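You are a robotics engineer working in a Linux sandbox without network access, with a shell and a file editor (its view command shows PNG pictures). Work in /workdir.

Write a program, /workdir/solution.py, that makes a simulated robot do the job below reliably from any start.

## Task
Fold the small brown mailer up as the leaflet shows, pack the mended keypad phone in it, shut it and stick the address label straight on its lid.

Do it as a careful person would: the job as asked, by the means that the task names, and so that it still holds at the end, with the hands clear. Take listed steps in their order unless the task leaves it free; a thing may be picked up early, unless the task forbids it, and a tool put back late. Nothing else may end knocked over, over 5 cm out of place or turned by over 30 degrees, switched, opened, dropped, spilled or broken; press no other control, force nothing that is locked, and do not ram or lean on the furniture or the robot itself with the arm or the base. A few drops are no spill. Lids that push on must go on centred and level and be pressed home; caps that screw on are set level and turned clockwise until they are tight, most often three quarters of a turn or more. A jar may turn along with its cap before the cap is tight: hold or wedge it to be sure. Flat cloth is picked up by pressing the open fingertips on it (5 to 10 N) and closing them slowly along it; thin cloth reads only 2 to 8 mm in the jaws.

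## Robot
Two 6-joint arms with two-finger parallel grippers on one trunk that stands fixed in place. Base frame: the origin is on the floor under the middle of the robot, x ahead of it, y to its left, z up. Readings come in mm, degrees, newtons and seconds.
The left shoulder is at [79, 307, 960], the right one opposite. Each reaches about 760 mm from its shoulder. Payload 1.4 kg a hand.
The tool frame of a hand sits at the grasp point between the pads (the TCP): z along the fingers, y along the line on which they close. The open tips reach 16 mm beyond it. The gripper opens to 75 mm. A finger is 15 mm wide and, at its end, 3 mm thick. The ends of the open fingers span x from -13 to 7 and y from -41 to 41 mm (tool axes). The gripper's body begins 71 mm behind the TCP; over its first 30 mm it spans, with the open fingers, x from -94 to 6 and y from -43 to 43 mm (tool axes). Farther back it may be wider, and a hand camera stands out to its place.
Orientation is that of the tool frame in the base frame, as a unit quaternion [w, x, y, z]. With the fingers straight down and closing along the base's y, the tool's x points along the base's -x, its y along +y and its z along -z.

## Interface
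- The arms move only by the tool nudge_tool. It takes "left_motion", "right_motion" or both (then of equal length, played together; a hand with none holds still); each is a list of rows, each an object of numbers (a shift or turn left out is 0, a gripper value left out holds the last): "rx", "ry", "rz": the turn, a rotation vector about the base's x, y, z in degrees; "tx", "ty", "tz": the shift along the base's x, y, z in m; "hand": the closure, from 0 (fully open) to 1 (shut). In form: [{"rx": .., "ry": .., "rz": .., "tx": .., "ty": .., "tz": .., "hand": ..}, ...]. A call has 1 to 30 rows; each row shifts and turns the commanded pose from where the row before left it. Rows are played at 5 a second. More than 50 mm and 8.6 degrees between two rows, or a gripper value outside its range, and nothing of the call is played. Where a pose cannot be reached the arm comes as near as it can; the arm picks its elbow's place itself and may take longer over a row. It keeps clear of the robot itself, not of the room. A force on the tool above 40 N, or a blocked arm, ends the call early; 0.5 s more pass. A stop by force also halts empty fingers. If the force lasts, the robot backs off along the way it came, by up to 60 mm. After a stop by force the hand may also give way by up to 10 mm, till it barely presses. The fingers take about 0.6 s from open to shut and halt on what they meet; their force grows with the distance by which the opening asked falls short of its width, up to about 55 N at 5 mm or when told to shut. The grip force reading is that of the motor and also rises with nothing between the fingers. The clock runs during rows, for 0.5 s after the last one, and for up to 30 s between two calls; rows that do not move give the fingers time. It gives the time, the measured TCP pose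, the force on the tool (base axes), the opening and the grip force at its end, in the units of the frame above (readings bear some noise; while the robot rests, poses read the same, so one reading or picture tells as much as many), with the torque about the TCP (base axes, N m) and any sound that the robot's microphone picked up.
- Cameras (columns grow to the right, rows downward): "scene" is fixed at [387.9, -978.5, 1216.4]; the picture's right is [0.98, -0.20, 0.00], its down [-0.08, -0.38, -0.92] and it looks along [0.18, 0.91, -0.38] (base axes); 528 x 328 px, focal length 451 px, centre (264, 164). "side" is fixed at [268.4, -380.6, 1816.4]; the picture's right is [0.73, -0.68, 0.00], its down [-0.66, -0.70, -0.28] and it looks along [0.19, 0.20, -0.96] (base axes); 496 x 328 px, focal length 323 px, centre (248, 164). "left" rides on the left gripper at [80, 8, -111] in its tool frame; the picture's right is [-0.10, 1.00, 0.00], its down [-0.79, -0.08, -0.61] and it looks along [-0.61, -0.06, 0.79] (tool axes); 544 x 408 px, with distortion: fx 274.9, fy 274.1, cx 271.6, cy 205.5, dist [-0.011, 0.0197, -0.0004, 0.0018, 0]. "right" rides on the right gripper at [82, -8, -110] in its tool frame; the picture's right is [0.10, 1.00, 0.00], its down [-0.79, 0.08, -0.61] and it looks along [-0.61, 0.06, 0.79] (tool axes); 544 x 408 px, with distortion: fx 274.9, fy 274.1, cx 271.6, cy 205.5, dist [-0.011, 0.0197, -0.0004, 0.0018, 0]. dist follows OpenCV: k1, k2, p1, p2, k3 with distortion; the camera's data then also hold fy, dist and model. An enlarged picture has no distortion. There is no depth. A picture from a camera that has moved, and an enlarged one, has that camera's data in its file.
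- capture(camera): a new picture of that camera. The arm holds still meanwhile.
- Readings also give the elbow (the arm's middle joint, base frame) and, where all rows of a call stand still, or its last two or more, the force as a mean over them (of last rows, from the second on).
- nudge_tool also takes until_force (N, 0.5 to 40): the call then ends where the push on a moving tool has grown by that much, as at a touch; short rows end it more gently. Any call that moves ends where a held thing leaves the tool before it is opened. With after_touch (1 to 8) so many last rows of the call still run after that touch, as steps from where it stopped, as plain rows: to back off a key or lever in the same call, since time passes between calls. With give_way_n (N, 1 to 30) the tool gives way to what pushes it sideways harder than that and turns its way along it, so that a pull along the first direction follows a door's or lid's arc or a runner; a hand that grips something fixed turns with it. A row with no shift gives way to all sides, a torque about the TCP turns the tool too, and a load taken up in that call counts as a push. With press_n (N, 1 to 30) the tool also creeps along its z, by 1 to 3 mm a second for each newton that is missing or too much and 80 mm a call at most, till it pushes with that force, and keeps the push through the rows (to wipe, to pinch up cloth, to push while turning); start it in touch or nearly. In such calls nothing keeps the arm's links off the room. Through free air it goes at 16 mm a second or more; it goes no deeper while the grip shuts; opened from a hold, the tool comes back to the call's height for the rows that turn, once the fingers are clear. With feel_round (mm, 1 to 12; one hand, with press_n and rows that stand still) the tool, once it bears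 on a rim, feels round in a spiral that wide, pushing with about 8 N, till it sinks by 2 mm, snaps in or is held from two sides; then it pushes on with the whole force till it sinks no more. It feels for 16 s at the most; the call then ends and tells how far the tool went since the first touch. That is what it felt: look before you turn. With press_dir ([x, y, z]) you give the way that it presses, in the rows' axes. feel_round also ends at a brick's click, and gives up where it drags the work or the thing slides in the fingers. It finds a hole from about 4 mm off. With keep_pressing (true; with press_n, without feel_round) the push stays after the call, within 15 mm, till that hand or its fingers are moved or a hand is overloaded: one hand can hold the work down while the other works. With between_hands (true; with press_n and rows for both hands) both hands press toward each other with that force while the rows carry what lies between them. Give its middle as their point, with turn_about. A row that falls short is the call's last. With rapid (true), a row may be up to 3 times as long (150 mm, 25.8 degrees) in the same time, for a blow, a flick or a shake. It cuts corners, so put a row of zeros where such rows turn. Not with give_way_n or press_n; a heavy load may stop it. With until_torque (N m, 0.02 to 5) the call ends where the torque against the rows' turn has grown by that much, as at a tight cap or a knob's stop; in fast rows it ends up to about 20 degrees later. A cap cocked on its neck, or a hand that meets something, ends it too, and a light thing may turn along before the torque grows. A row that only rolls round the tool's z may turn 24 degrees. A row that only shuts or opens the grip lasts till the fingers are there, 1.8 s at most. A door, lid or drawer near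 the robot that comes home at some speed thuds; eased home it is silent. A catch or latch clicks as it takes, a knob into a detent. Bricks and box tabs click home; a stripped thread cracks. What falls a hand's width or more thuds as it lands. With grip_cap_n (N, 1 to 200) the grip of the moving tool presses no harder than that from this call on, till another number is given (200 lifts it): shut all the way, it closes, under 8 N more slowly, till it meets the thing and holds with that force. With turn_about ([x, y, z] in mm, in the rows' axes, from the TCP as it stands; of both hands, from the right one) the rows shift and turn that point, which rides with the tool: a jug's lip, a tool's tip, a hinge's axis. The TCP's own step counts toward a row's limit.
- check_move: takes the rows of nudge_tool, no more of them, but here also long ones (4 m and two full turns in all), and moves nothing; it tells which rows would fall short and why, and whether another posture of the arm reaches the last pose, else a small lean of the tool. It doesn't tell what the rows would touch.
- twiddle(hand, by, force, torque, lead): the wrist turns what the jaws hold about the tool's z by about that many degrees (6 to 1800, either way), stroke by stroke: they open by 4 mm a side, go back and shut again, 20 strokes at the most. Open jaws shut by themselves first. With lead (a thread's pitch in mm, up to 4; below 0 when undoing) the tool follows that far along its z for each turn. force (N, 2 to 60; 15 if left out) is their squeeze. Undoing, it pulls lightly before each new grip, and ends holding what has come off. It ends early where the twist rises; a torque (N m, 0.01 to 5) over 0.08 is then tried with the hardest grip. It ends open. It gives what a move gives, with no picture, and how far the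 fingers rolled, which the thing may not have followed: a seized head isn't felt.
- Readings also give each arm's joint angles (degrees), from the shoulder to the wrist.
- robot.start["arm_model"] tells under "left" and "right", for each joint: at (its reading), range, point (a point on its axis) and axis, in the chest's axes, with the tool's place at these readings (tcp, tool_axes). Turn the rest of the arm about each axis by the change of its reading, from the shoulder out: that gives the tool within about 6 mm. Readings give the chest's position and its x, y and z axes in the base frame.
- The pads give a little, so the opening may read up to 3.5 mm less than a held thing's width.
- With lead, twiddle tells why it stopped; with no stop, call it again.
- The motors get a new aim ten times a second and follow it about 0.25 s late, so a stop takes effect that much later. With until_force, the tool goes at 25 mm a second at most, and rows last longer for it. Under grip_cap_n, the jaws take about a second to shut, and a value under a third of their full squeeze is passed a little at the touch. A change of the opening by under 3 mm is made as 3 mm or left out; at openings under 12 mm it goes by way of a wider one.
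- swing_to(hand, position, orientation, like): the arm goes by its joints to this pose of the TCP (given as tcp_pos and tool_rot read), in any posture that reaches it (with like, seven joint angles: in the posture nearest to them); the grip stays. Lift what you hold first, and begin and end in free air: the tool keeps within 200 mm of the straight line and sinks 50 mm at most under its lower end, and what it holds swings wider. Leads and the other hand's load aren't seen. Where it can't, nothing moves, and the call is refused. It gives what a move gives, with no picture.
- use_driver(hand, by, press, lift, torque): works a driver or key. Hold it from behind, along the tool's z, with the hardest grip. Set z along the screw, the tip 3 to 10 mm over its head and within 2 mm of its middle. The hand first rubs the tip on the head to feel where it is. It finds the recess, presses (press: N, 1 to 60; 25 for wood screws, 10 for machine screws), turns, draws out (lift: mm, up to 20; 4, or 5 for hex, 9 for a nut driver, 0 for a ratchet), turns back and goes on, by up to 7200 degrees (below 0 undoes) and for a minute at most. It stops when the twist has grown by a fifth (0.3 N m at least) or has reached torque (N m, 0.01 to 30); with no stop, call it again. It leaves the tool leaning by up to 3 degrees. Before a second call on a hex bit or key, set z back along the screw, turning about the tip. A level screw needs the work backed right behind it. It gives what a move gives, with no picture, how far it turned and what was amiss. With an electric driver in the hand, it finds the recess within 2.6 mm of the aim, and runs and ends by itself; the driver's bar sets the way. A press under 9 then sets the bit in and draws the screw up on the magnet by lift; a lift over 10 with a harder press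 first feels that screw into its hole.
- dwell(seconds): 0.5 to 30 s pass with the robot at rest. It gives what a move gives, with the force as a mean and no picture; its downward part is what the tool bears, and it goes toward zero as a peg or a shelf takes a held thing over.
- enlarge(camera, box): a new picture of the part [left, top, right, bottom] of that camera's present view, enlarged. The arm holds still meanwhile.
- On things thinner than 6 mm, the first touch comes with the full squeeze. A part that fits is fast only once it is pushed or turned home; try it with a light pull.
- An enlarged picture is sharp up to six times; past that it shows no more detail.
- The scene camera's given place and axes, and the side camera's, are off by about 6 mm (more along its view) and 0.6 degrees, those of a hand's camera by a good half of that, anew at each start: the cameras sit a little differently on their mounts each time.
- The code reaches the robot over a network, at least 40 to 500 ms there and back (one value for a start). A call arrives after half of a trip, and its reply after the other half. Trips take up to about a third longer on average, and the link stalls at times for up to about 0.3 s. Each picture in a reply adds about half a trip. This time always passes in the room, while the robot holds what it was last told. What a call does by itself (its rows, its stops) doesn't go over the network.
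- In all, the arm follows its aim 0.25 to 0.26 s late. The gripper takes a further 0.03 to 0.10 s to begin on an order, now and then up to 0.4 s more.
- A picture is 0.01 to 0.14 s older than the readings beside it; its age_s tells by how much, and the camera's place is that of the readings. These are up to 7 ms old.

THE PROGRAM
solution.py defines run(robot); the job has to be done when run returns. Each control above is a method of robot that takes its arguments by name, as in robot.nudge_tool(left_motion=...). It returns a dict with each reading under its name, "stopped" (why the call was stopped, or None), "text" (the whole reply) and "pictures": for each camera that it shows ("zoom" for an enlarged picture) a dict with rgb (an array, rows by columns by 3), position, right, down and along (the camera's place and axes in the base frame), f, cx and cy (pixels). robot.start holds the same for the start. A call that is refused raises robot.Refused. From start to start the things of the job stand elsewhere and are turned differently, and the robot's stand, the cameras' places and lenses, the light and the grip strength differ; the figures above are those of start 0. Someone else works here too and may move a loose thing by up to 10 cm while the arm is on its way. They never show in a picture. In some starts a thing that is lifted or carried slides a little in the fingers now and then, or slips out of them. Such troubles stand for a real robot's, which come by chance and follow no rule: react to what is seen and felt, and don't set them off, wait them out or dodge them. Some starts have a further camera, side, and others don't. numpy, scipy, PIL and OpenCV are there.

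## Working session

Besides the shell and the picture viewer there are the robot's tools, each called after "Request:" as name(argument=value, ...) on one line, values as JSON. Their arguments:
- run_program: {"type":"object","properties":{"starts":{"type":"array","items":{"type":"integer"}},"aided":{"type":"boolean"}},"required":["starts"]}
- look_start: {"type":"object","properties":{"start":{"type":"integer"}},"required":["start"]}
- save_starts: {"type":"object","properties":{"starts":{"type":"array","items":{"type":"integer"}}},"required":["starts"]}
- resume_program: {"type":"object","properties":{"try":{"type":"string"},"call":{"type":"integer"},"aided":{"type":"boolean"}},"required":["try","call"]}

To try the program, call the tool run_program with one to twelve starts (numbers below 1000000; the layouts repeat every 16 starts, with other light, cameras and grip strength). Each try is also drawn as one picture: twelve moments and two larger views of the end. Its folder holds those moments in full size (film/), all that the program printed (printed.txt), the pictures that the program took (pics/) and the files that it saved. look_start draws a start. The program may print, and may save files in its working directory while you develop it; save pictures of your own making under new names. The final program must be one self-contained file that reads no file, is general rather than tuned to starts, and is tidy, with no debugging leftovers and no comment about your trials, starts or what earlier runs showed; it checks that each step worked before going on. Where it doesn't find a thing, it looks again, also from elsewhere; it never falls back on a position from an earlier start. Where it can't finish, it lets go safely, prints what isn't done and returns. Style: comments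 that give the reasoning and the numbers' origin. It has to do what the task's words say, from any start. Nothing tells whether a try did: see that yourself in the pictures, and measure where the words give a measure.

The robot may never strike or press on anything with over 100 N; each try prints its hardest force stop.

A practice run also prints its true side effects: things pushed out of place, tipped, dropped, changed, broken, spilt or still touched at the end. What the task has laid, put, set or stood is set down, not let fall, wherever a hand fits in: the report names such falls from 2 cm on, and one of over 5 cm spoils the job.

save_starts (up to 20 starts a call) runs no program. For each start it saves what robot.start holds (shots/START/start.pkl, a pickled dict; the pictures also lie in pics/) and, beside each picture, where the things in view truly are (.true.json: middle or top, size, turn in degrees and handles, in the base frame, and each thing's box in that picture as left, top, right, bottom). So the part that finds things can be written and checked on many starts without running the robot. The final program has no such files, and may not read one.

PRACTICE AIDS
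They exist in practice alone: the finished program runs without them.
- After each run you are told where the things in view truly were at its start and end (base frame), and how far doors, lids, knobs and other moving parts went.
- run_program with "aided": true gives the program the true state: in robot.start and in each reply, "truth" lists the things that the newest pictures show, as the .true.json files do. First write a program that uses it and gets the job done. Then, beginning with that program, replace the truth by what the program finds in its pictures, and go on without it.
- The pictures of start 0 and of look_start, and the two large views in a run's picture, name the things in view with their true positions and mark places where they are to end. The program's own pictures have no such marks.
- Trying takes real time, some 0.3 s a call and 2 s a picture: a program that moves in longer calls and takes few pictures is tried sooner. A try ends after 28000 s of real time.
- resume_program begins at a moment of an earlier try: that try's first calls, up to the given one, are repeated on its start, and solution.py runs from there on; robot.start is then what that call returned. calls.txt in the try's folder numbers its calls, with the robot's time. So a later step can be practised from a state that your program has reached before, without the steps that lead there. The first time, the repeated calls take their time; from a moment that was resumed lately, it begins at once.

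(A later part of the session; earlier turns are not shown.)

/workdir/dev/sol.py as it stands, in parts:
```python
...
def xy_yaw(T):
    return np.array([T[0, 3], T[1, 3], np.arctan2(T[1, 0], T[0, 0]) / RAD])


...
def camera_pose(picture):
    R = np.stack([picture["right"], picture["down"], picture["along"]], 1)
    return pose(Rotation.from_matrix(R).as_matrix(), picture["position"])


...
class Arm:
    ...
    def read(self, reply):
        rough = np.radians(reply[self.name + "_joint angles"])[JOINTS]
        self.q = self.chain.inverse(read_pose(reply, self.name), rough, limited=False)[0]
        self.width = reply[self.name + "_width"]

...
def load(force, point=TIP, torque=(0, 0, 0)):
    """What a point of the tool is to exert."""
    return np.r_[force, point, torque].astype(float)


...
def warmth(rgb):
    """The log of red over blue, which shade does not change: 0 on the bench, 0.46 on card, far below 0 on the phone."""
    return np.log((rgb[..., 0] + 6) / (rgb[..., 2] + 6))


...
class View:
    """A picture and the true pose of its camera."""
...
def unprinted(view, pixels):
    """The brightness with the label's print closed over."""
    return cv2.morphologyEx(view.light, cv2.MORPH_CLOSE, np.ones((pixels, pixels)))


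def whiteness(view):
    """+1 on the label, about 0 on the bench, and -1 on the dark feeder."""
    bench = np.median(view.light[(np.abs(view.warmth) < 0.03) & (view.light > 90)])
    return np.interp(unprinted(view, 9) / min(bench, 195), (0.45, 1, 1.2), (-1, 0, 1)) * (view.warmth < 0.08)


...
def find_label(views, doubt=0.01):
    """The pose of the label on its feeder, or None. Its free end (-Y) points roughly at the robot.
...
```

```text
truly, at the start (base frame, mm): small brown mailer middle [448.0, 25.0, 741.0], turned -177.0 degrees; mended keypad phone middle [474.0, 295.0, 748.0], turned 178.0 degrees; small brown mailer inside top [448.0, 21.0, 743.0], turned -177.0 degrees; address label middle [604.0, -274.0, 815.0], turned -76.0 degrees; small brown mailer right front ear middle [332.0, 96.0, 741.0], turned to -0.0 degrees (shut 90.0, open 0.0); small brown mailer front wall middle [445.0, 102.0, 741.0], turned to 0.0 degrees (shut 90.0, open 0.0); small brown mailer right outer wall middle [331.0, 20.0, 741.0], turned to -0.0 degrees (shut 90.0, open 0.0); small brown mailer right wall top middle [304.0, 18.0, 741.0], turned to -0.0 degrees (shut 90.0, open 0.0); small brown mailer right inner wall middle [277.0, 17.0, 741.0], turned to -0.0 degrees (shut 90.0, open 0.0); small brown mailer left front ear middle [558.0, 106.0, 741.0], turned to -0.0 degrees (shut 90.0, open 0.0); small brown mailer left outer wall middle [566.0, 30.0, 741.0], turned to -0.0 degrees (shut 90.0, open 0.0); small brown mailer right back ear middle [339.0, -57.0, 741.0], turned to 0.0 degrees (shut 90.0, open 0.0); small brown mailer back wall middle [452.0, -53.0, 741.0], turned to -0.0 degrees (shut 90.0, open 0.0); small brown mailer left wall top middle [593.0, 31.0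, 741.0], turned to 0.0 degrees (shut 90.0, open 0.0); small brown mailer left inner wall middle [620.0, 32.0, 741.0], turned to 0.0 degrees (shut 90.0, open 0.0); small brown mailer left back ear middle [565.0, -47.0, 741.0], turned to 0.0 degrees (shut 90.0, open 0.0)
truly, at the end (base frame, mm): small brown mailer middle [418.0, -22.0, 741.0], turned -92.0 degrees; small brown mailer inside top [422.0, -22.0, 743.0], turned -92.0 degrees; address label middle [420.0, -43.0, 789.0], turned -93.0 degrees; small brown mailer right wall top middle [416.0, -112.0, 790.0], turned to 80.0 degrees (shut 90.0, open 0.0); small brown mailer right front ear middle [385.0, -111.0, 765.0], turned to 89.5 degrees (shut 90.0, open 0.0); small brown mailer right outer wall middle [416.0, -115.0, 766.0], turned to 89.5 degrees (shut 90.0, open 0.0); small brown mailer right inner wall middle [416.0, -108.0, 767.0], turned to 99.0 degrees (shut 90.0, open 0.0); small brown mailer right lid wing middle [416.0, -104.0, 770.0], turned to 88.7 degrees (shut 90.0, open 0.0); small brown mailer left wall top middle [421.0, 68.0, 790.0], turned to 78.3 degrees (shut 90.0, open 0.0); small brown mailer left front ear middle [390.0, 69.0, 765.0], turned to 89.5 degrees (shut 90.0, open 0.0); small brown mailer right back ear middle [446.0, -113.0, 764.0], turned to 89.5 degrees (shut 90.0, open 0.0); small brown mailer left outer wall middle [421.0, 72.0, 766.0], turned to 89.5 degrees (shut 90.0, open 0.0); small brown mailer left inner wall middle [420.0, 65.0, 767.0], turned to 100.6 degrees (shut 90.0, open 0.0); small brown mailer left lid wing middle [420.0, 61.0, 770.0], turned to 88.7 degrees (shut 90.0, open 0.0); small brown mailer left back ear middle [451.0, 68.0, 764.0], turned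 to 89.5 degrees (shut 90.0, open 0.0); small brown mailer lid middle [419.0, -22.0, 787.0], turned to 91.2 degrees (shut 90.0, open 0.0)
truly, parts that move: small brown mailer right front ear turns from 90 (shut) to 0 (open) degrees: -0 at the start, -9 to 148.3 on the way, 89.5 at the end; small brown mailer front wall turns from 90 (shut) to 0 (open) degrees: 0 at the start, -0.1 to 138.9 on the way, 89.2 at the end; small brown mailer right outer wall turns from 90 (shut) to 0 (open) degrees: -0 at the start, -0.1 to 90.7 on the way, 89.5 at the end; small brown mailer right wall top turns from 90 (shut) to 0 (open) degrees: -0 at the start, -0.5 to 81.8 on the way, 80 at the end; small brown mailer right inner wall turns from 90 (shut) to 0 (open) degrees: -0 at the start, -0 to 129.1 on the way, 99 at the end; small brown mailer left front ear turns from 90 (shut) to 0 (open) degrees: -0 at the start, -9 to 150.1 on the way, 89.5 at the end; small brown mailer left outer wall turns from 90 (shut) to 0 (open) degrees: -0 at the start, -0.9 to 90.6 on the way, 89.5 at the end; small brown mailer right back ear turns from 90 (shut) to 0 (open) degrees: 0 at the start, 0 to 141.5 on the way, 89.5 at the end
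Done.

start 1602: the program ran to its end; ended at 1605 s after 743 calls; force stops 0; side effects: none; picture: runs/084_start1602/film.png
truly, at the start (base frame, mm): small brown mailer middle [384.0, 17.0, 741.0], turned 117.0 degrees; mended keypad phone middle [402.0, 243.0, 748.0], turned -157.0 degrees; small brown mailer inside top [380.0, 15.0, 743.0], turned 117.0 degrees; address label middle [354.0, -321.0, 815.0], turned -101.0 degrees; small brown mailer lid middle [246.0, -52.0, 741.0], turned to -0.0 degrees (shut 90.0, open 0.0); small brown mailer left lid wing middle [289.0, -141.0, 741.0], turned to 0.0 degrees (shut 90.0, open 0.0); small brown mailer tuck flap middle [181.0, -85.0, 741.0], turned to -0.0 degrees (shut 90.0, open 0.0); small brown mailer back wall middle [314.0, -18.0, 741.0], turned to -0.0 degrees (shut 90.0, open 0.0); small brown mailer left back ear middle [366.0, -118.0, 741.0], turned to 0.0 degrees (shut 90.0, open 0.0); small brown mailer right lid wing middle [200.0, 36.0, 741.0], turned to 0.0 degrees (shut 90.0, open 0.0); small brown mailer right back ear middle [264.0, 84.0, 741.0], turned to 0.0 degrees (shut 90.0, open 0.0); small brown mailer left outer wall middle [437.0, -88.0, 741.0], turned to -0.0 degrees (shut 90.0, open 0.0); small brown mailer left wall top middle [449.0, -112.0, 741.0], turned to 0.0 degrees (shut 90.0, open 0.0); small brown mailer left inner wall middle [461.0, -136.0, 741.0], turned to 0.0 degrees (shut 90.0, open 0.0); small brown mailer right outer wall middle [331.0, 122.0, 741.0], turned to 0.0 degrees (shut 90.0, open 0.0); small brown mailer front wall middle [453.0, 52.0, 741.0], turned to 0.0 degrees (shut 90.0, open 0.0)
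truly, at the end (base frame, mm): small brown mailer middle [407.0, -1.0, 741.0], turned -87.0 degrees; mended keypad phone middle [404.0, 0.0, 751.0], turned -87.0 degrees; small brown mailer inside top [411.0, -1.0, 743.0], turned -87.0 degrees; address label middle [409.0, -16.0, 789.0], turned -87.0 degrees; label feeder middle [391.0, -328.0, 777.0], turned -101.0 degrees; small brown mailer left wall top middle [402.0, 89.0, 790.0], turned to 77.6 degrees (shut 90.0, open 0.0); small brown mailer right wall top middle [412.0, -91.0, 790.0], turned to 80.3 degrees (shut 90.0, open 0.0); small brown mailer right front ear middle [381.0, -92.0, 765.0], turned to 89.5 degrees (shut 90.0, open 0.0); small brown mailer left front ear middle [371.0, 88.0, 765.0], turned to 89.5 degrees (shut 90.0, open 0.0); small brown mailer left outer wall middle [402.0, 93.0, 766.0], turned to 89.6 degrees (shut 90.0, open 0.0); small brown mailer right outer wall middle [412.0, -94.0, 766.0], turned to 89.5 degrees (shut 90.0, open 0.0); small brown mailer left inner wall middle [402.0, 86.0, 767.0], turned to 101.3 degrees (shut 90.0, open 0.0); small brown mailer right inner wall middle [412.0, -87.0, 767.0], turned to 98.7 degrees (shut 90.0, open 0.0); small brown mailer left lid wing middle [402.0, 82.0, 770.0], turned to 88.7 degrees (shut 90.0, open 0.0); small brown mailer right lid wing middle [411.0, -83.0, 770.0], turned to 88.7 degrees (shut 90.0, open 0.0); small brown mailer left back ear middle [432.0, 91.0, 764.0], turned to 89.5 degrees (shut 90.0, open 0.0)
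truly, parts that move: small brown mailer lid turns from 90 (shut) to 0 (open) degrees: -0 at the start, -17.7 to 91.2 on the way, 91.2 at the end; small brown mailer left lid wing turns from 90 (shut) to 0 (open) degrees: 0 at the start, -7 to 145.6 on the way, 88.7 at the end; small brown mailer tuck flap turns from 90 (shut) to 0 (open) degrees: -0 at the start, -4.7 to 129.1 on the way, 88.3 at the end; small brown mailer back wall turns from 90 (shut) to 0 (open) degrees: -0 at the start, -0 to 130.1 on the way, 91.4 at the end; small brown mailer left back ear turns from 90 (shut) to 0 (open) degrees: 0 at the start, 0 to 145.2 on the way, 89.5 at the end; small brown mailer right lid wing turns from 90 (shut) to 0 (open) degrees: 0 at the start, -3.8 to 147.4 on the way, 88.7 at the end; small brown mailer right back ear turns from 90 (shut) to 0 (open) degrees: 0 at the start, 0 to 147.3 on the way, 89.5 at the end; small brown mailer left outer wall turns from 90 (shut) to 0 (open) degrees: -0 at the start, -0.1 to 90.6 on the way, 89.6 at the end
Done.
```

```bash
cd /workdir; ls runs/084_start1605/pics | head -8 | tr '\n' ' '; echo; ls runs/084_start1614/pics | tr '\n' ' '; echo; ls runs/084_start1615/pics | grep png | tail -24 | tr '\n' ' '; echo; ls runs/084_start1607/pics | grep png | tail -24 | tr '\n' ' '; cat tools/m.py; cat runs/084_start1614/pics/$(ls runs/084_start1614/pics | grep json | tail -1) | head -c 700
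```

```text
000_left.json 000_left.png 000_right.json 000_right.png 000_scene.json 000_scene.png 000_side.json 000_side.png 
000_left.json 000_left.png 000_right.json 000_right.png 000_scene.json 000_scene.png 000_side.json 000_side.png 004_left.json 004_left.png 005_right.json 005_right.png 008_left.json 008_left.png 009_right.json 009_right.png 014_left.json 014_left.png 016_left.json 016_left.png 019_left.json 019_left.png 022_left.json 022_left.png 024_left.json 024_left.png 027_left.json 027_left.png 029_left.json 029_left.png 033_right.json 033_right.png 036_right.json 036_right.png 038_right.json 038_right.png 041_right.json 041_right.png 044_right.json 044_right.png 046_right.json 046_right.png 049_right.json 049_right.png 051_left.json 051_left.png 052_right.json 052_right.png 055_left.json 055_left.png 056_right.json 056_right.png 058_left.json 058_left.png 059_right.json 059_right.png 062_left.json 062_left.png 063_right.json 063_right.png 065_left.json 065_left.png 066_right.json 066_right.png 069_left.json 069_left.png 070_right.json 070_right.png 
683_right.png 685_left.png 686_right.png 688_left.png 689_right.png 691_left.png 692_right.png 694_left.png 695_right.png 698_right.png 702_left.png 703_right.png 705_left.png 706_right.png 708_left.png 709_right.png 712_left.png 713_right.png 715_left.png 716_right.png 718_left.png 719_right.png 721_left.png 722_right.png 
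769_left.png 770_right.png 785_left.png 786_right.png 802_left.png 803_right.png 835_left.png 836_right.png 839_right.png 848_left.png 870_left.png 871_right.png 873_left.png 874_right.png 876_left.png 877_right.png 879_left.png 880_right.png 882_left.png 883_right.png 885_left.png 886_right.png 888_left.png 889_right.png """m.py run_dir cols width names…: montage into view/a.png"""
import sys,cv2,numpy as np,glob
d,cols,w=sys.argv[1],int(sys.argv[2]),int(sys.argv[3]); ims=[]
for n in sys.argv[4:]:
    f=glob.glob(f'/workdir/runs/{d}/pics/{n}*.png')[0]; i=cv2.imread(f); i=cv2.resize(i,(w,int(w*i.shape[0]/i.shape[1])),interpolation=cv2.INTER_AREA); cv2.putText(i,n,(3,14),0,.5,(0,0,255),1); ims.append(i)
h=max(i.shape[0] for i in ims); W=np.zeros((h*((len(ims)+cols-1)//cols),w*cols,3),np.uint8)
for k,i in enumerate(ims): W[k//cols*h:k//cols*h+i.shape[0],k%cols*w:k%cols*w+w]=i
cv2.imwrite('/workdir/view/a.png',W)
{"position": [220.0, -152.5, 1060.4], "right": [-0.1322, 0.9872, -0.0887], "down": [0.4892, 0.1428, 0.8604], "along": [0.862, 0.0704, -0.5018], "f": 274.9, "cx": 271.6, "cy": 205.5, "fy": 274.1, "dist": [-0.011, 0.0197, -0.0004, 0.0018, 0], "model": "radial", "age_s": 0.027}
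```

```bash
cd /workdir; python3 tools/m.py 084_start1605 3 400 004_ 005_ 008_ 014_ 016_ 033_; cp view/a.png view/b.png;  python3 tools/m.py 084_start1614 3 400 052_ 056_ 059_ 063_ 066_ 070_; cp view/a.png view/c.png; python3 tools/m.py 084_start1615 3 400 683_ 698_ 703_ 706_ 709_ 713_; python3 -c "
import cv2,numpy as np
cv2.imwrite('view/a.png',np.vstack([cv2.imread('view/c.png'),cv2.imread('view/a.png')]))"
```

```text
Traceback (most recent call last):
  File "/workdir/tools/m.py", line 5, in <module>
    f=glob.glob(f'/workdir/runs/{d}/pics/{n}*.png')[0]; i=cv2.imread(f); i=cv2.resize(i,(w,int(w*i.shape[0]/i.shape[1])),interpolation=cv2.INTER_AREA); cv2.putText(i,n,(3,14),0,.5,(0,0,255),1); ims.append(i)
      ~~~~~~~~~~~~~~~~~~~~~~~~~~~~~~~~~~~~~~~~~~~~~^^^
IndexError: list index out of range
```

View /workdir/view/a.png

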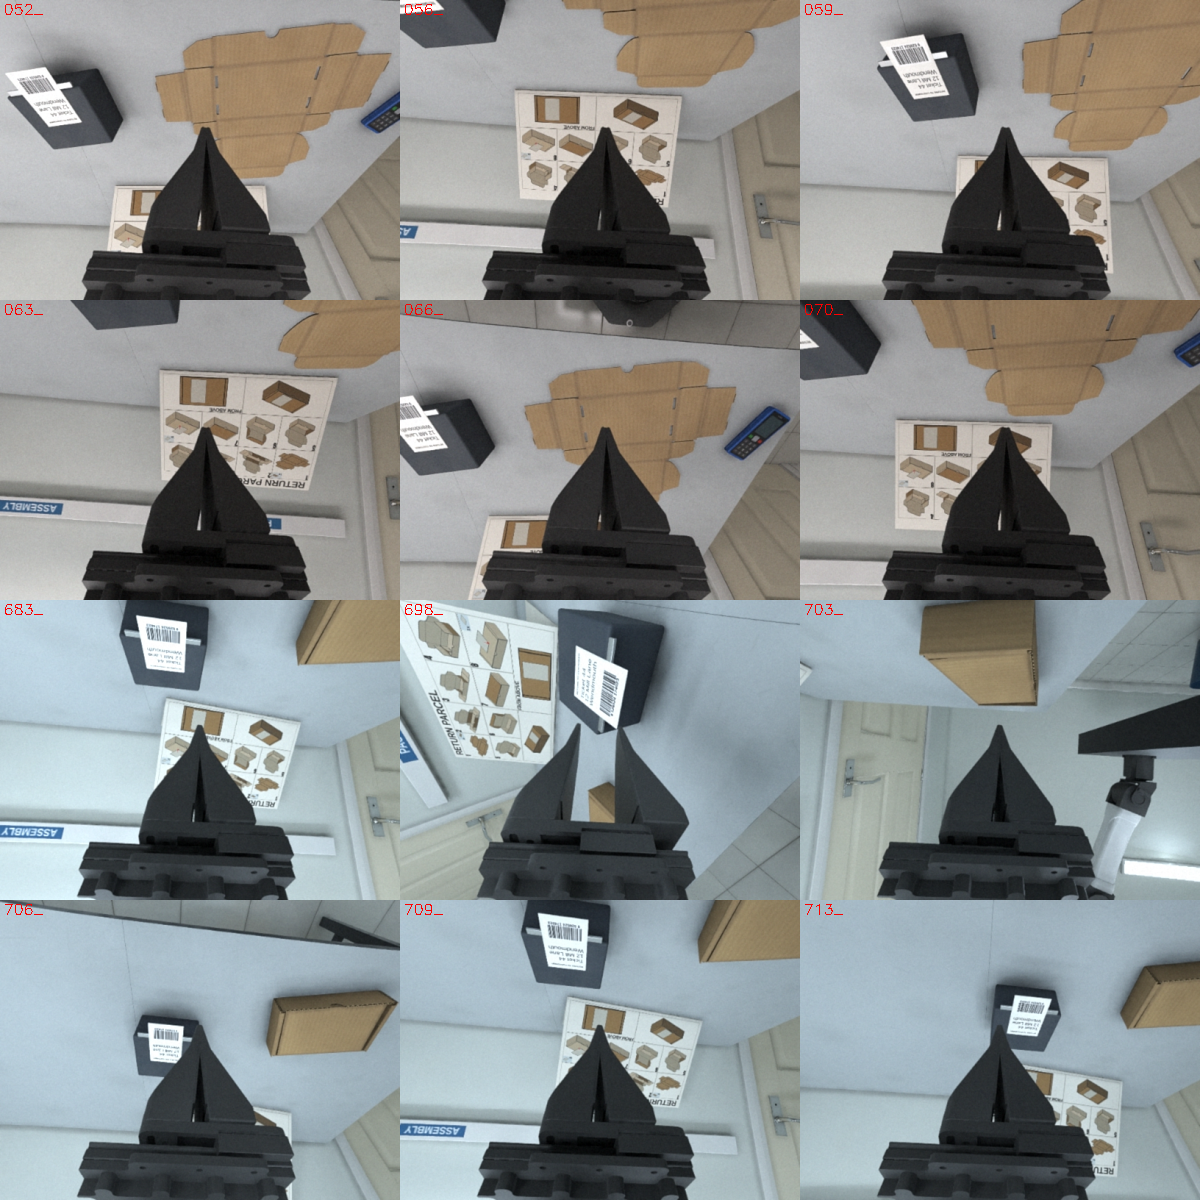

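View /workdir/view/b.png

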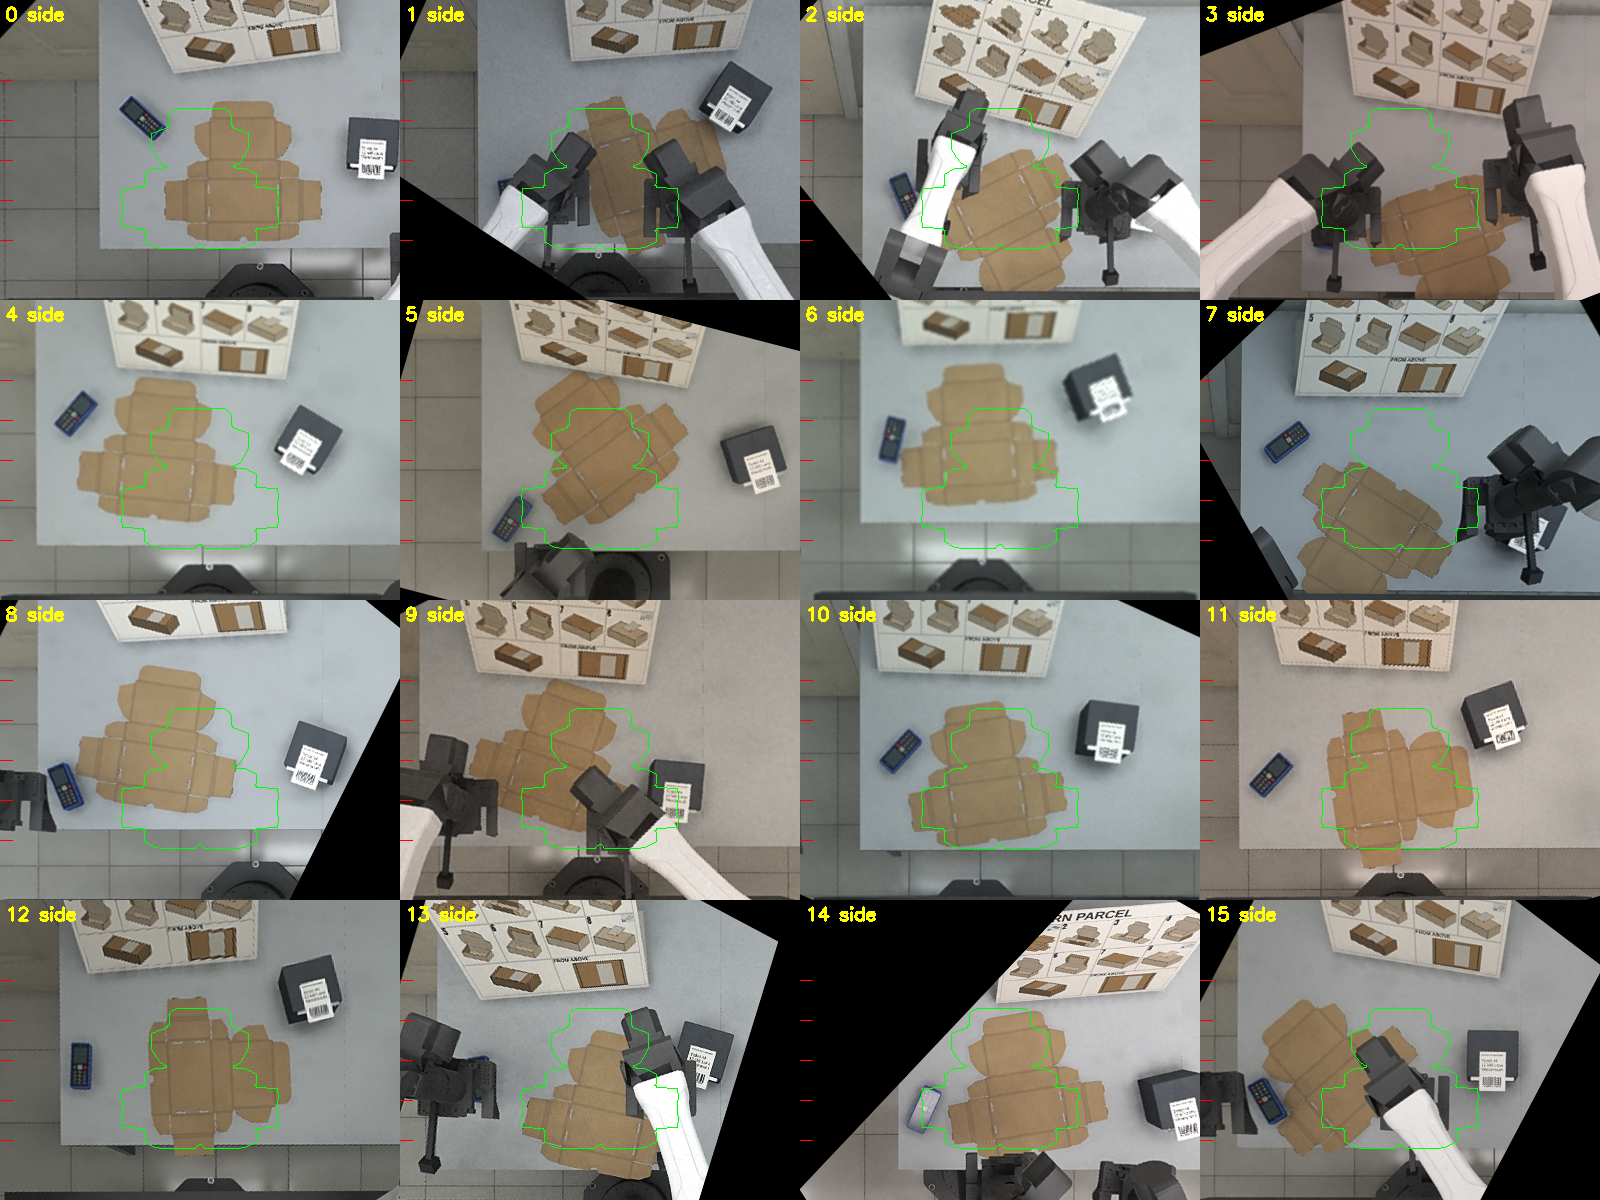

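```bash
cd /workdir; cat dev/off.py; cat > dev/pics.py <<'EOF'
"""views from the pictures that a try saved (poses as the motors read them)"""
exec(open('/workdir/dev/off.py').read())
import json,glob
def pic(f):
    p=json.load(open(f[:-4]+'.json')); p['rgb']=cv2.imread(f)[...,::-1].copy(); return p
def pview(run,n):
    p=pic(glob.glob('/workdir/runs/%s/pics/%s*.png'%(run,n))[0]); return View(p,camera_pose(p))
EOF
cat > /tmp/w/lab.py <<'EOF'
exec(open('/workdir/dev/pics.py').read())
ims=[]
for run,ns in (('084_start1614',['052_','059_']),('084_start1615',['683_','698_','709_','713_'])):
    for n in ns:
        v=pview(run,n); w=whiteness(v); u=unprinted(v,9); bench=np.median(v.light[(np.abs(v.warmth) < 0.03) & (v.light > 90)])
        lab=(u>np.percentile(u,99.3)); L=find_label([v],3)
        print(run,n,'white',v.white.round(2),'bench',round(float(bench)),'label light',np.median(u[lab]).round(),'warmth',np.percentile(v.warmth[lab],[10,50,90]).round(2),None if L is None else xy_yaw(L).round())
        ims.append(cv2.resize(np.uint8((w+1)*127),(400,300)))
cv2.imwrite('/workdir/view/a.png',np.vstack([np.hstack(ims[:3]),np.hstack(ims[3:])]))
EOF
python3 /tmp/w/lab.py; ls runs/084_start1605/pics | grep png | sed -n '5,28p' | tr '\n' ' '
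```

```text
"""offline helpers: J(run,call,start) restores a checkpoint; logs go to stdout"""
import sys,os,types; sys.path.insert(0,'/workdir/dev'); os.makedirs('/tmp/off',exist_ok=True); os.chdir('/tmp/off')
import devtools; from devtools import D
def _log(*a,verbose=False):
    if not D.quiet: print(*a)
devtools.dev_log=_log
import sol; from sol import *; sol.dev_log=_log; D.dry=True
def J(run,call,start):
    j=devtools.dev_restore(sol.Job,None,'/workdir/runs/%s_start%d/ck_%d.pkl'%(run,start,call)); D.job=j; return j
  label [ 384.2 -433.5  -71.1  808.1] 0.63 0.93 1
084_start1614 052_ white [1. 1. 1.] bench 181 label light 255.0 warmth [0. 0. 0.] [ 384. -433.  -71.]
  label [ 377.2 -426.9  -72.3  798.7] 0.69 0.98 1
084_start1614 059_ white [1. 1. 1.] bench 180 label light 248.0 warmth [0. 0. 0.] [ 377. -427.  -72.]
084_start1615 683_ white [0.9 1.  1.1] bench 199 label light 256.0 warmth [0.1 0.2 0.2] None
084_start1615 698_ white [0.9 1.  1.1] bench 165 label light 255.0 warmth [0.1 0.2 0.2] None
084_start1615 709_ white [0.9 1.  1.1] bench 181 label light 251.0 warmth [0.1 0.1 0.1] None
084_start1615 713_ white [0.9 1.  1.1] bench 178 label light 247.0 warmth [0.1 0.1 0.1] None
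004_left.png 006_right.png 008_left.png 009_right.png 013_left.png 016_left.png 018_left.png 021_left.png 023_left.png 026_left.png 028_left.png 032_right.png 035_right.png 037_right.png 040_right.png 042_right.png 045_right.png 047_right.png 050_left.png 051_right.png 053_left.png 054_right.png 058_left.png 061_left.png 
```

View /workdir/view/a.png

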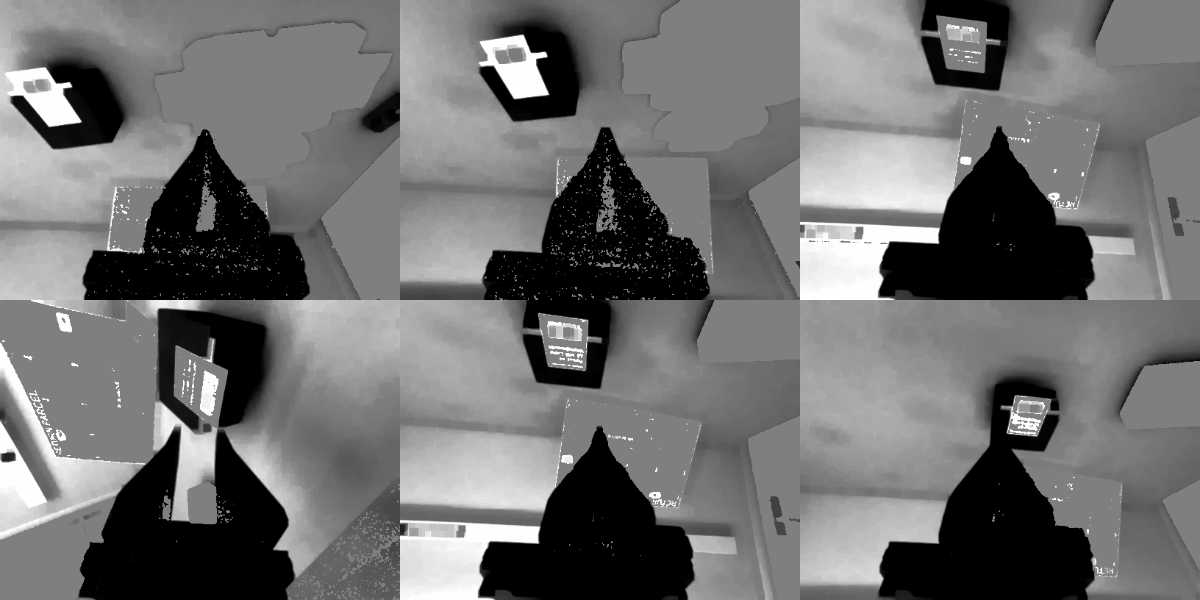

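```bash
cd /workdir; wc -l src/*; cat src/50_views.py
```

```text
   183 src/10_geometry.py
    81 src/20_card.py
   259 src/30_arm.py
   180 src/40_room.py
    92 src/45_moves.py
   180 src/50_views.py
   129 src/55_things.py
   170 src/60_tracking.py
   141 src/70_survey.py
   149 src/75_pushing.py
   401 src/80_folding.py
   183 src/85_finishing.py
   119 src/86_label.py
   220 src/88_stations.py
   159 src/90_job.py
  2646 total


# ---------------------------------------------------------------------------------------------------- pictures
def warmth(rgb):
    """The log of red over blue, which shade does not change: 0 on the bench, 0.46 on card, far below 0 on the phone."""
    return np.log((rgb[..., 0] + 6) / (rgb[..., 2] + 6))


def white_point(rgb):
    """A camera's colour cast. The grey bench is the coolest of the large bright things in a picture."""
    smooth = cv2.GaussianBlur(np.float32(rgb), (0, 0), 2)
    bright = smooth[smooth.mean(2) >= min(90, np.percentile(smooth.mean(2), 80))]
    grey = bright[np.abs(warmth(bright) - np.percentile(warmth(bright), 12)) < 0.02].mean(0)
    return grey / grey.mean()


class View:
    """A picture and the true pose of its camera."""

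    def __init__(self, picture, T):
        self.T, self.white = T, white_point(picture["rgb"])
        self.rgb = np.float32(picture["rgb"] / self.white)
        self.focal = np.array([picture["f"], picture.get("fy", picture["f"])])
        self.centre = np.array([picture["cx"], picture["cy"]])
        self.distortion = picture.get("dist", np.zeros(5))
        self.size = np.array(self.rgb.shape[1::-1])
        smooth = cv2.GaussianBlur(self.rgb, (0, 0), 0.7)
        self.warmth, self.light = warmth(smooth), smooth.mean(2)
        # The robot hides things: with its black arms, and with its trunk, which overhangs the bench up to TRUNK.
        columns, rows = (np.stack(np.meshgrid(*map(np.arange, self.size)), -1) - self.centre).T.swapaxes(1, 2)
        rays = vector(columns / self.focal[0], rows / self.focal[1], 1) @ T[:3, :3].T
        behind = rays[..., 0] * (T[2, 3] - TABLE) < np.minimum(rays[..., 2], 0) * (T[0, 3] - TRUNK - 8)
        black = np.uint8((smooth.max(2) < 62) & (np.abs(self.warmth) < 0.2) | behind)
        self.hidden = np.float32(cv2.dilate(cv2.morphologyEx(black, cv2.MORPH_OPEN, np.ones((5, 5))), np.ones((7, 7))))
        # +1 where the picture shows card, -1 where it shows something else, 0 where the robot or the phone hides it.
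        self.card = np.clip((self.warmth - 0.26) / 0.12, -1, 1) * (1 - self.hidden) * (self.warmth > -0.2)
        self.marks = np.dstack([np.clip(self.warmth, 0, 0.5), np.log(self.light + 10)])

    def project(self, points, T=None):
        """Pixels of points, with OpenCV's lens model. Points behind the camera land outside the picture."""
        p = apply(inv(self.T if T is None else T), points)
        xy = np.where(p[..., 2:] > 20, p[..., :2] / np.maximum(p[..., 2:], 20), 5.0)
        k1, k2, p1, p2, k3 = self.distortion
        r2 = np.minimum((xy ** 2).sum(-1, keepdims=True), 3)
        tangential = np.array([p2, p1])
        xy = xy * (1 + r2 * (k1 + r2 * (k2 + r2 * k3)) + 2 * (xy @ tangential)[..., None]) + r2 * tangential
        return xy * self.focal + self.centre

    def inside(self, pixels, border=3):
        return ((pixels > border) & (pixels < self.size - border)).all(-1)

    @staticmethod
    def sample(image, pixels):
        """Values of an image between its pixels, whose middles lie at half numbers."""
        flat = np.float32(pixels.reshape(-1, 2) - 0.5)
        grid = np.resize(flat, (len(flat) // 1000 + 1, 1000, 2))  # remap takes no very long rows
        values = cv2.remap(np.float32(image), grid, None, cv2.INTER_LINEAR, borderMode=cv2.BORDER_REPLICATE)
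        return values.reshape(-1, *image.shape[2:])[:len(flat)].reshape(pixels.shape[:-1] + image.shape[2:])

    def seen_from_above(self, image, grid):
        pixels = self.project(grid)
        return self.sample(image, pixels) * self.inside(pixels)

    def edges(self, image, points, along, reach, T=None, past_dark=False):
        """Looks for the strongest fall of an image across an outline, within `reach` pixels to either side.

        Gives the pixels found, the outward normals there, and the height of the fall (0 where it cannot be seen).
        """
        pixels = self.project(points, T)
        normal = unit(self.project(points + along, T) - pixels)[:, ::-1] * (-1, 1)
        steps = np.arange(-reach - 1, reach + 1.01, 0.25)
        probes = pixels[:, None] + steps[:, None] * normal[:, None]
        profile, hidden = self.sample(image, probes), self.hidden * (not past_dark)
        fall, steps = (profile[:, :-8] - profile[:, 8:]) * (self.sample(hidden, probes)[:, 4:-4] < 0.5), steps[4:-4]
        height = fall.max(1, keepdims=True)
        weight = np.maximum(fall - 0.6 * height, 0) * (np.abs(steps - steps[fall.argmax(1), None]) < 2.5)
        found = pixels + normal * ((weight @ steps) / (weight.sum(1) + 1e-9))[:, None]
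        return found, normal, height[:, 0] * self.inside(pixels, 4) * (self.sample(hidden, found) < 0.1)


def ground_grid(centre, half, z, pitch):
    """Points on a level, indexed [y, x] like an image."""
    xs, ys = (centre[k] + np.arange(-half[k], half[k] + 1, pitch) for k in (0, 1))
    return lifted(np.stack(np.meshgrid(xs, ys), -1), z)


def match_shape(evidence, grid, outline, yaws, rim):
    """Where an outline best covers positive evidence and has negative evidence in a rim round it.

    Gives the pose and the score, which is 1 if all of shape and rim agree.
    """
    pitch = grid[0, 1, 0] - grid[0, 0, 0]
    middle = (outline.min(0) + outline.max(0)) / 2
    r = int((np.linalg.norm(outline - middle, axis=1).max() + rim) / pitch) + 1
    evidence, best = np.float32(np.pad(evidence, r)), (-np.inf, None)
    for yaw in yaws:
        R, shape = rot(EZ, yaw)[:2, :2], np.zeros((2 * r + 1, 2 * r + 1), np.uint8)
        cv2.fillPoly(shape, [np.int32(((outline - middle) @ R.T / pitch + r) * 16)], 1, shift=4)
        ring = (cv2.distanceTransform(1 - shape, cv2.DIST_L2, 3) <= rim / pitch) & (shape == 0)
        scores = cv2.matchTemplate(evidence, np.float32(shape / shape.sum() - ring / ring.sum()) / 2, cv2.TM_CCORR)
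        _, score, _, (i, j) = cv2.minMaxLoc(scores)
        if score > best[0]:
            best = (score, level(*(grid[j, i, :2] - R @ middle), yaw, grid[0, 0, 2]))
    return best[1], best[0]


def find_blank(views):
    """The flat blank's rough pose anywhere on the bench, or None."""
    grid = ground_grid((450, 0), (400, 520), TABLE + CARD, 5)
    evidence = np.clip(sum(view.seen_from_above(view.card, grid) for view in views) / 2, -1, 1)
    M, score = match_shape(evidence, grid, BLANK, range(-180, 180, 4), 25)
    dev_log("  blank", xy_yaw(M), round(score, 2))  #DEV
    return M if score > 0.4 else None


BLANK_EDGE = edge_samples(BLANK, 4)


def camera_from_blank(view, M):
    """The camera's pose in the frame of the flat blank, and the information matrix of that fit; None if it fails.

    The pose read from the motors is some degrees off, so the blank is first matched as a whole.
    """
    grid = ground_grid(apply(M, (0, 70, 0)), (320, 320), TABLE + CARD, 4)
    yaw = xy_yaw(M)[2]
    rough, _ = match_shape(view.seen_from_above(view.card, grid), grid, BLANK, yaw + np.arange(-12, 13, 3), 25)
    T, (points, along) = inv(rough) @ view.T, BLANK_EDGE
    image = cv2.GaussianBlur(view.rgb[..., 0] - view.rgb[..., 2], (0, 0), 0.6)
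    for reach in (24, 16, 10, 6, 4, 3, 3):
        found, normal, height = view.edges(image, points, along, reach, T)
        use = height > 12
        if use.sum() < 60:
            return None

        def misfit(x):
            pixels = view.project(points[use], T @ pose(from_rotvec(x[3:] / 200), x[:3]))
            return ((pixels - found[use]) * normal[use]).sum(1)

        fit = least_squares(misfit, np.zeros(6), loss="cauchy", f_scale=max(0.4, reach / 8))
        T = T @ pose(from_rotvec(fit.x[3:] / 200), fit.x[:3])
    dev_log("  blank fit", use.sum(), round(float(np.median(np.abs(fit.fun))), 2), verbose=True)  #DEV
    return (T, fit.jac.T @ fit.jac) if np.median(np.abs(fit.fun)) < 0.3 and use.sum() > 100 else None


def calibrate_arms(arms, M, sightings):
    """Fits both arms' 18 numbers and the blank's pose to sightings (arm, joint angles, camera pose, information).

    Gives the blank's pose, and each sighting's remaining misfit in mm.
    """
    spread = np.r_[30, 30, 10, np.tile([2] * 6 + [3] * 3 + [0.3] * 3 + [10, 10, 5, 1, 1, 1], 2)]  # of the priors
    prior = np.r_[0, 0, 0, UNCALIBRATED, UNCALIBRATED]
    first, x, start = {-1: 3, 1: 21}, prior.copy(), xy_yaw(M)
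    for _ in range(5):
        M, rows, values, misfits = level(*(start + x[:3])), [np.diag(1 / spread)], [(prior - x) / spread], []
        for side, arm in arms.items():
            arm.calibrate(x[first[side]:first[side] + 18])
        for arm, q, seen, information in sightings:
            T, J = arm.chain.jacobian(q + arm.zero)
            camera = arm.base @ T @ arm.mount

            def at_camera(twists, origin):
                moved = twists[:3] + np.cross(twists[3:].T, camera[:3, 3] - origin).T
                return np.vstack([camera[:3, :3].T @ moved, camera[:3, :3].T @ twists[3:] * 200])

            free, by_joints = np.diag([1, 1, 1, RAD, RAD, RAD]), at_camera(J, (arm.base @ T)[:3, 3]) * RAD
            slope = np.zeros((6, 39))
            slope[:, :3] = -at_camera(free[:, [0, 1, 5]], M[:3, 3])
            slope[:, first[arm.side]:first[arm.side] + 18] = np.hstack(
                [by_joints, np.diag([1, 1, 1] + [200 * RAD] * 3), at_camera(free, arm.chain.points[0])])
            error = diff(inv(camera) @ M @ seen, np.eye(4)) * (1, 1, 1, 200, 200, 200)
            # Edges are good to 0.6 pixels, and the joints to 0.05 degrees.
            noise = np.linalg.inv(information) * 0.6 ** 2 + by_joints @ by_joints.T * 0.05 ** 2 + np.eye(6) * 0.01
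            whiten = np.linalg.inv(np.linalg.cholesky(noise))
            whiten /= np.sqrt(1 + (whiten @ error) @ (whiten @ error) / 400)  # a stray sighting counts little
            rows.append(whiten @ slope)
            values.append(whiten @ error)
            misfits.append(np.linalg.norm(apply(M @ seen @ inv(arm.mount), TIP) - apply(arm.base @ T, TIP)))
        x += np.linalg.lstsq(np.vstack(rows), np.concatenate(values), rcond=None)[0]
    dev_log("  cal", x[3:21], x[21:], verbose=True)  #DEV
    return M, np.array(misfits)
```

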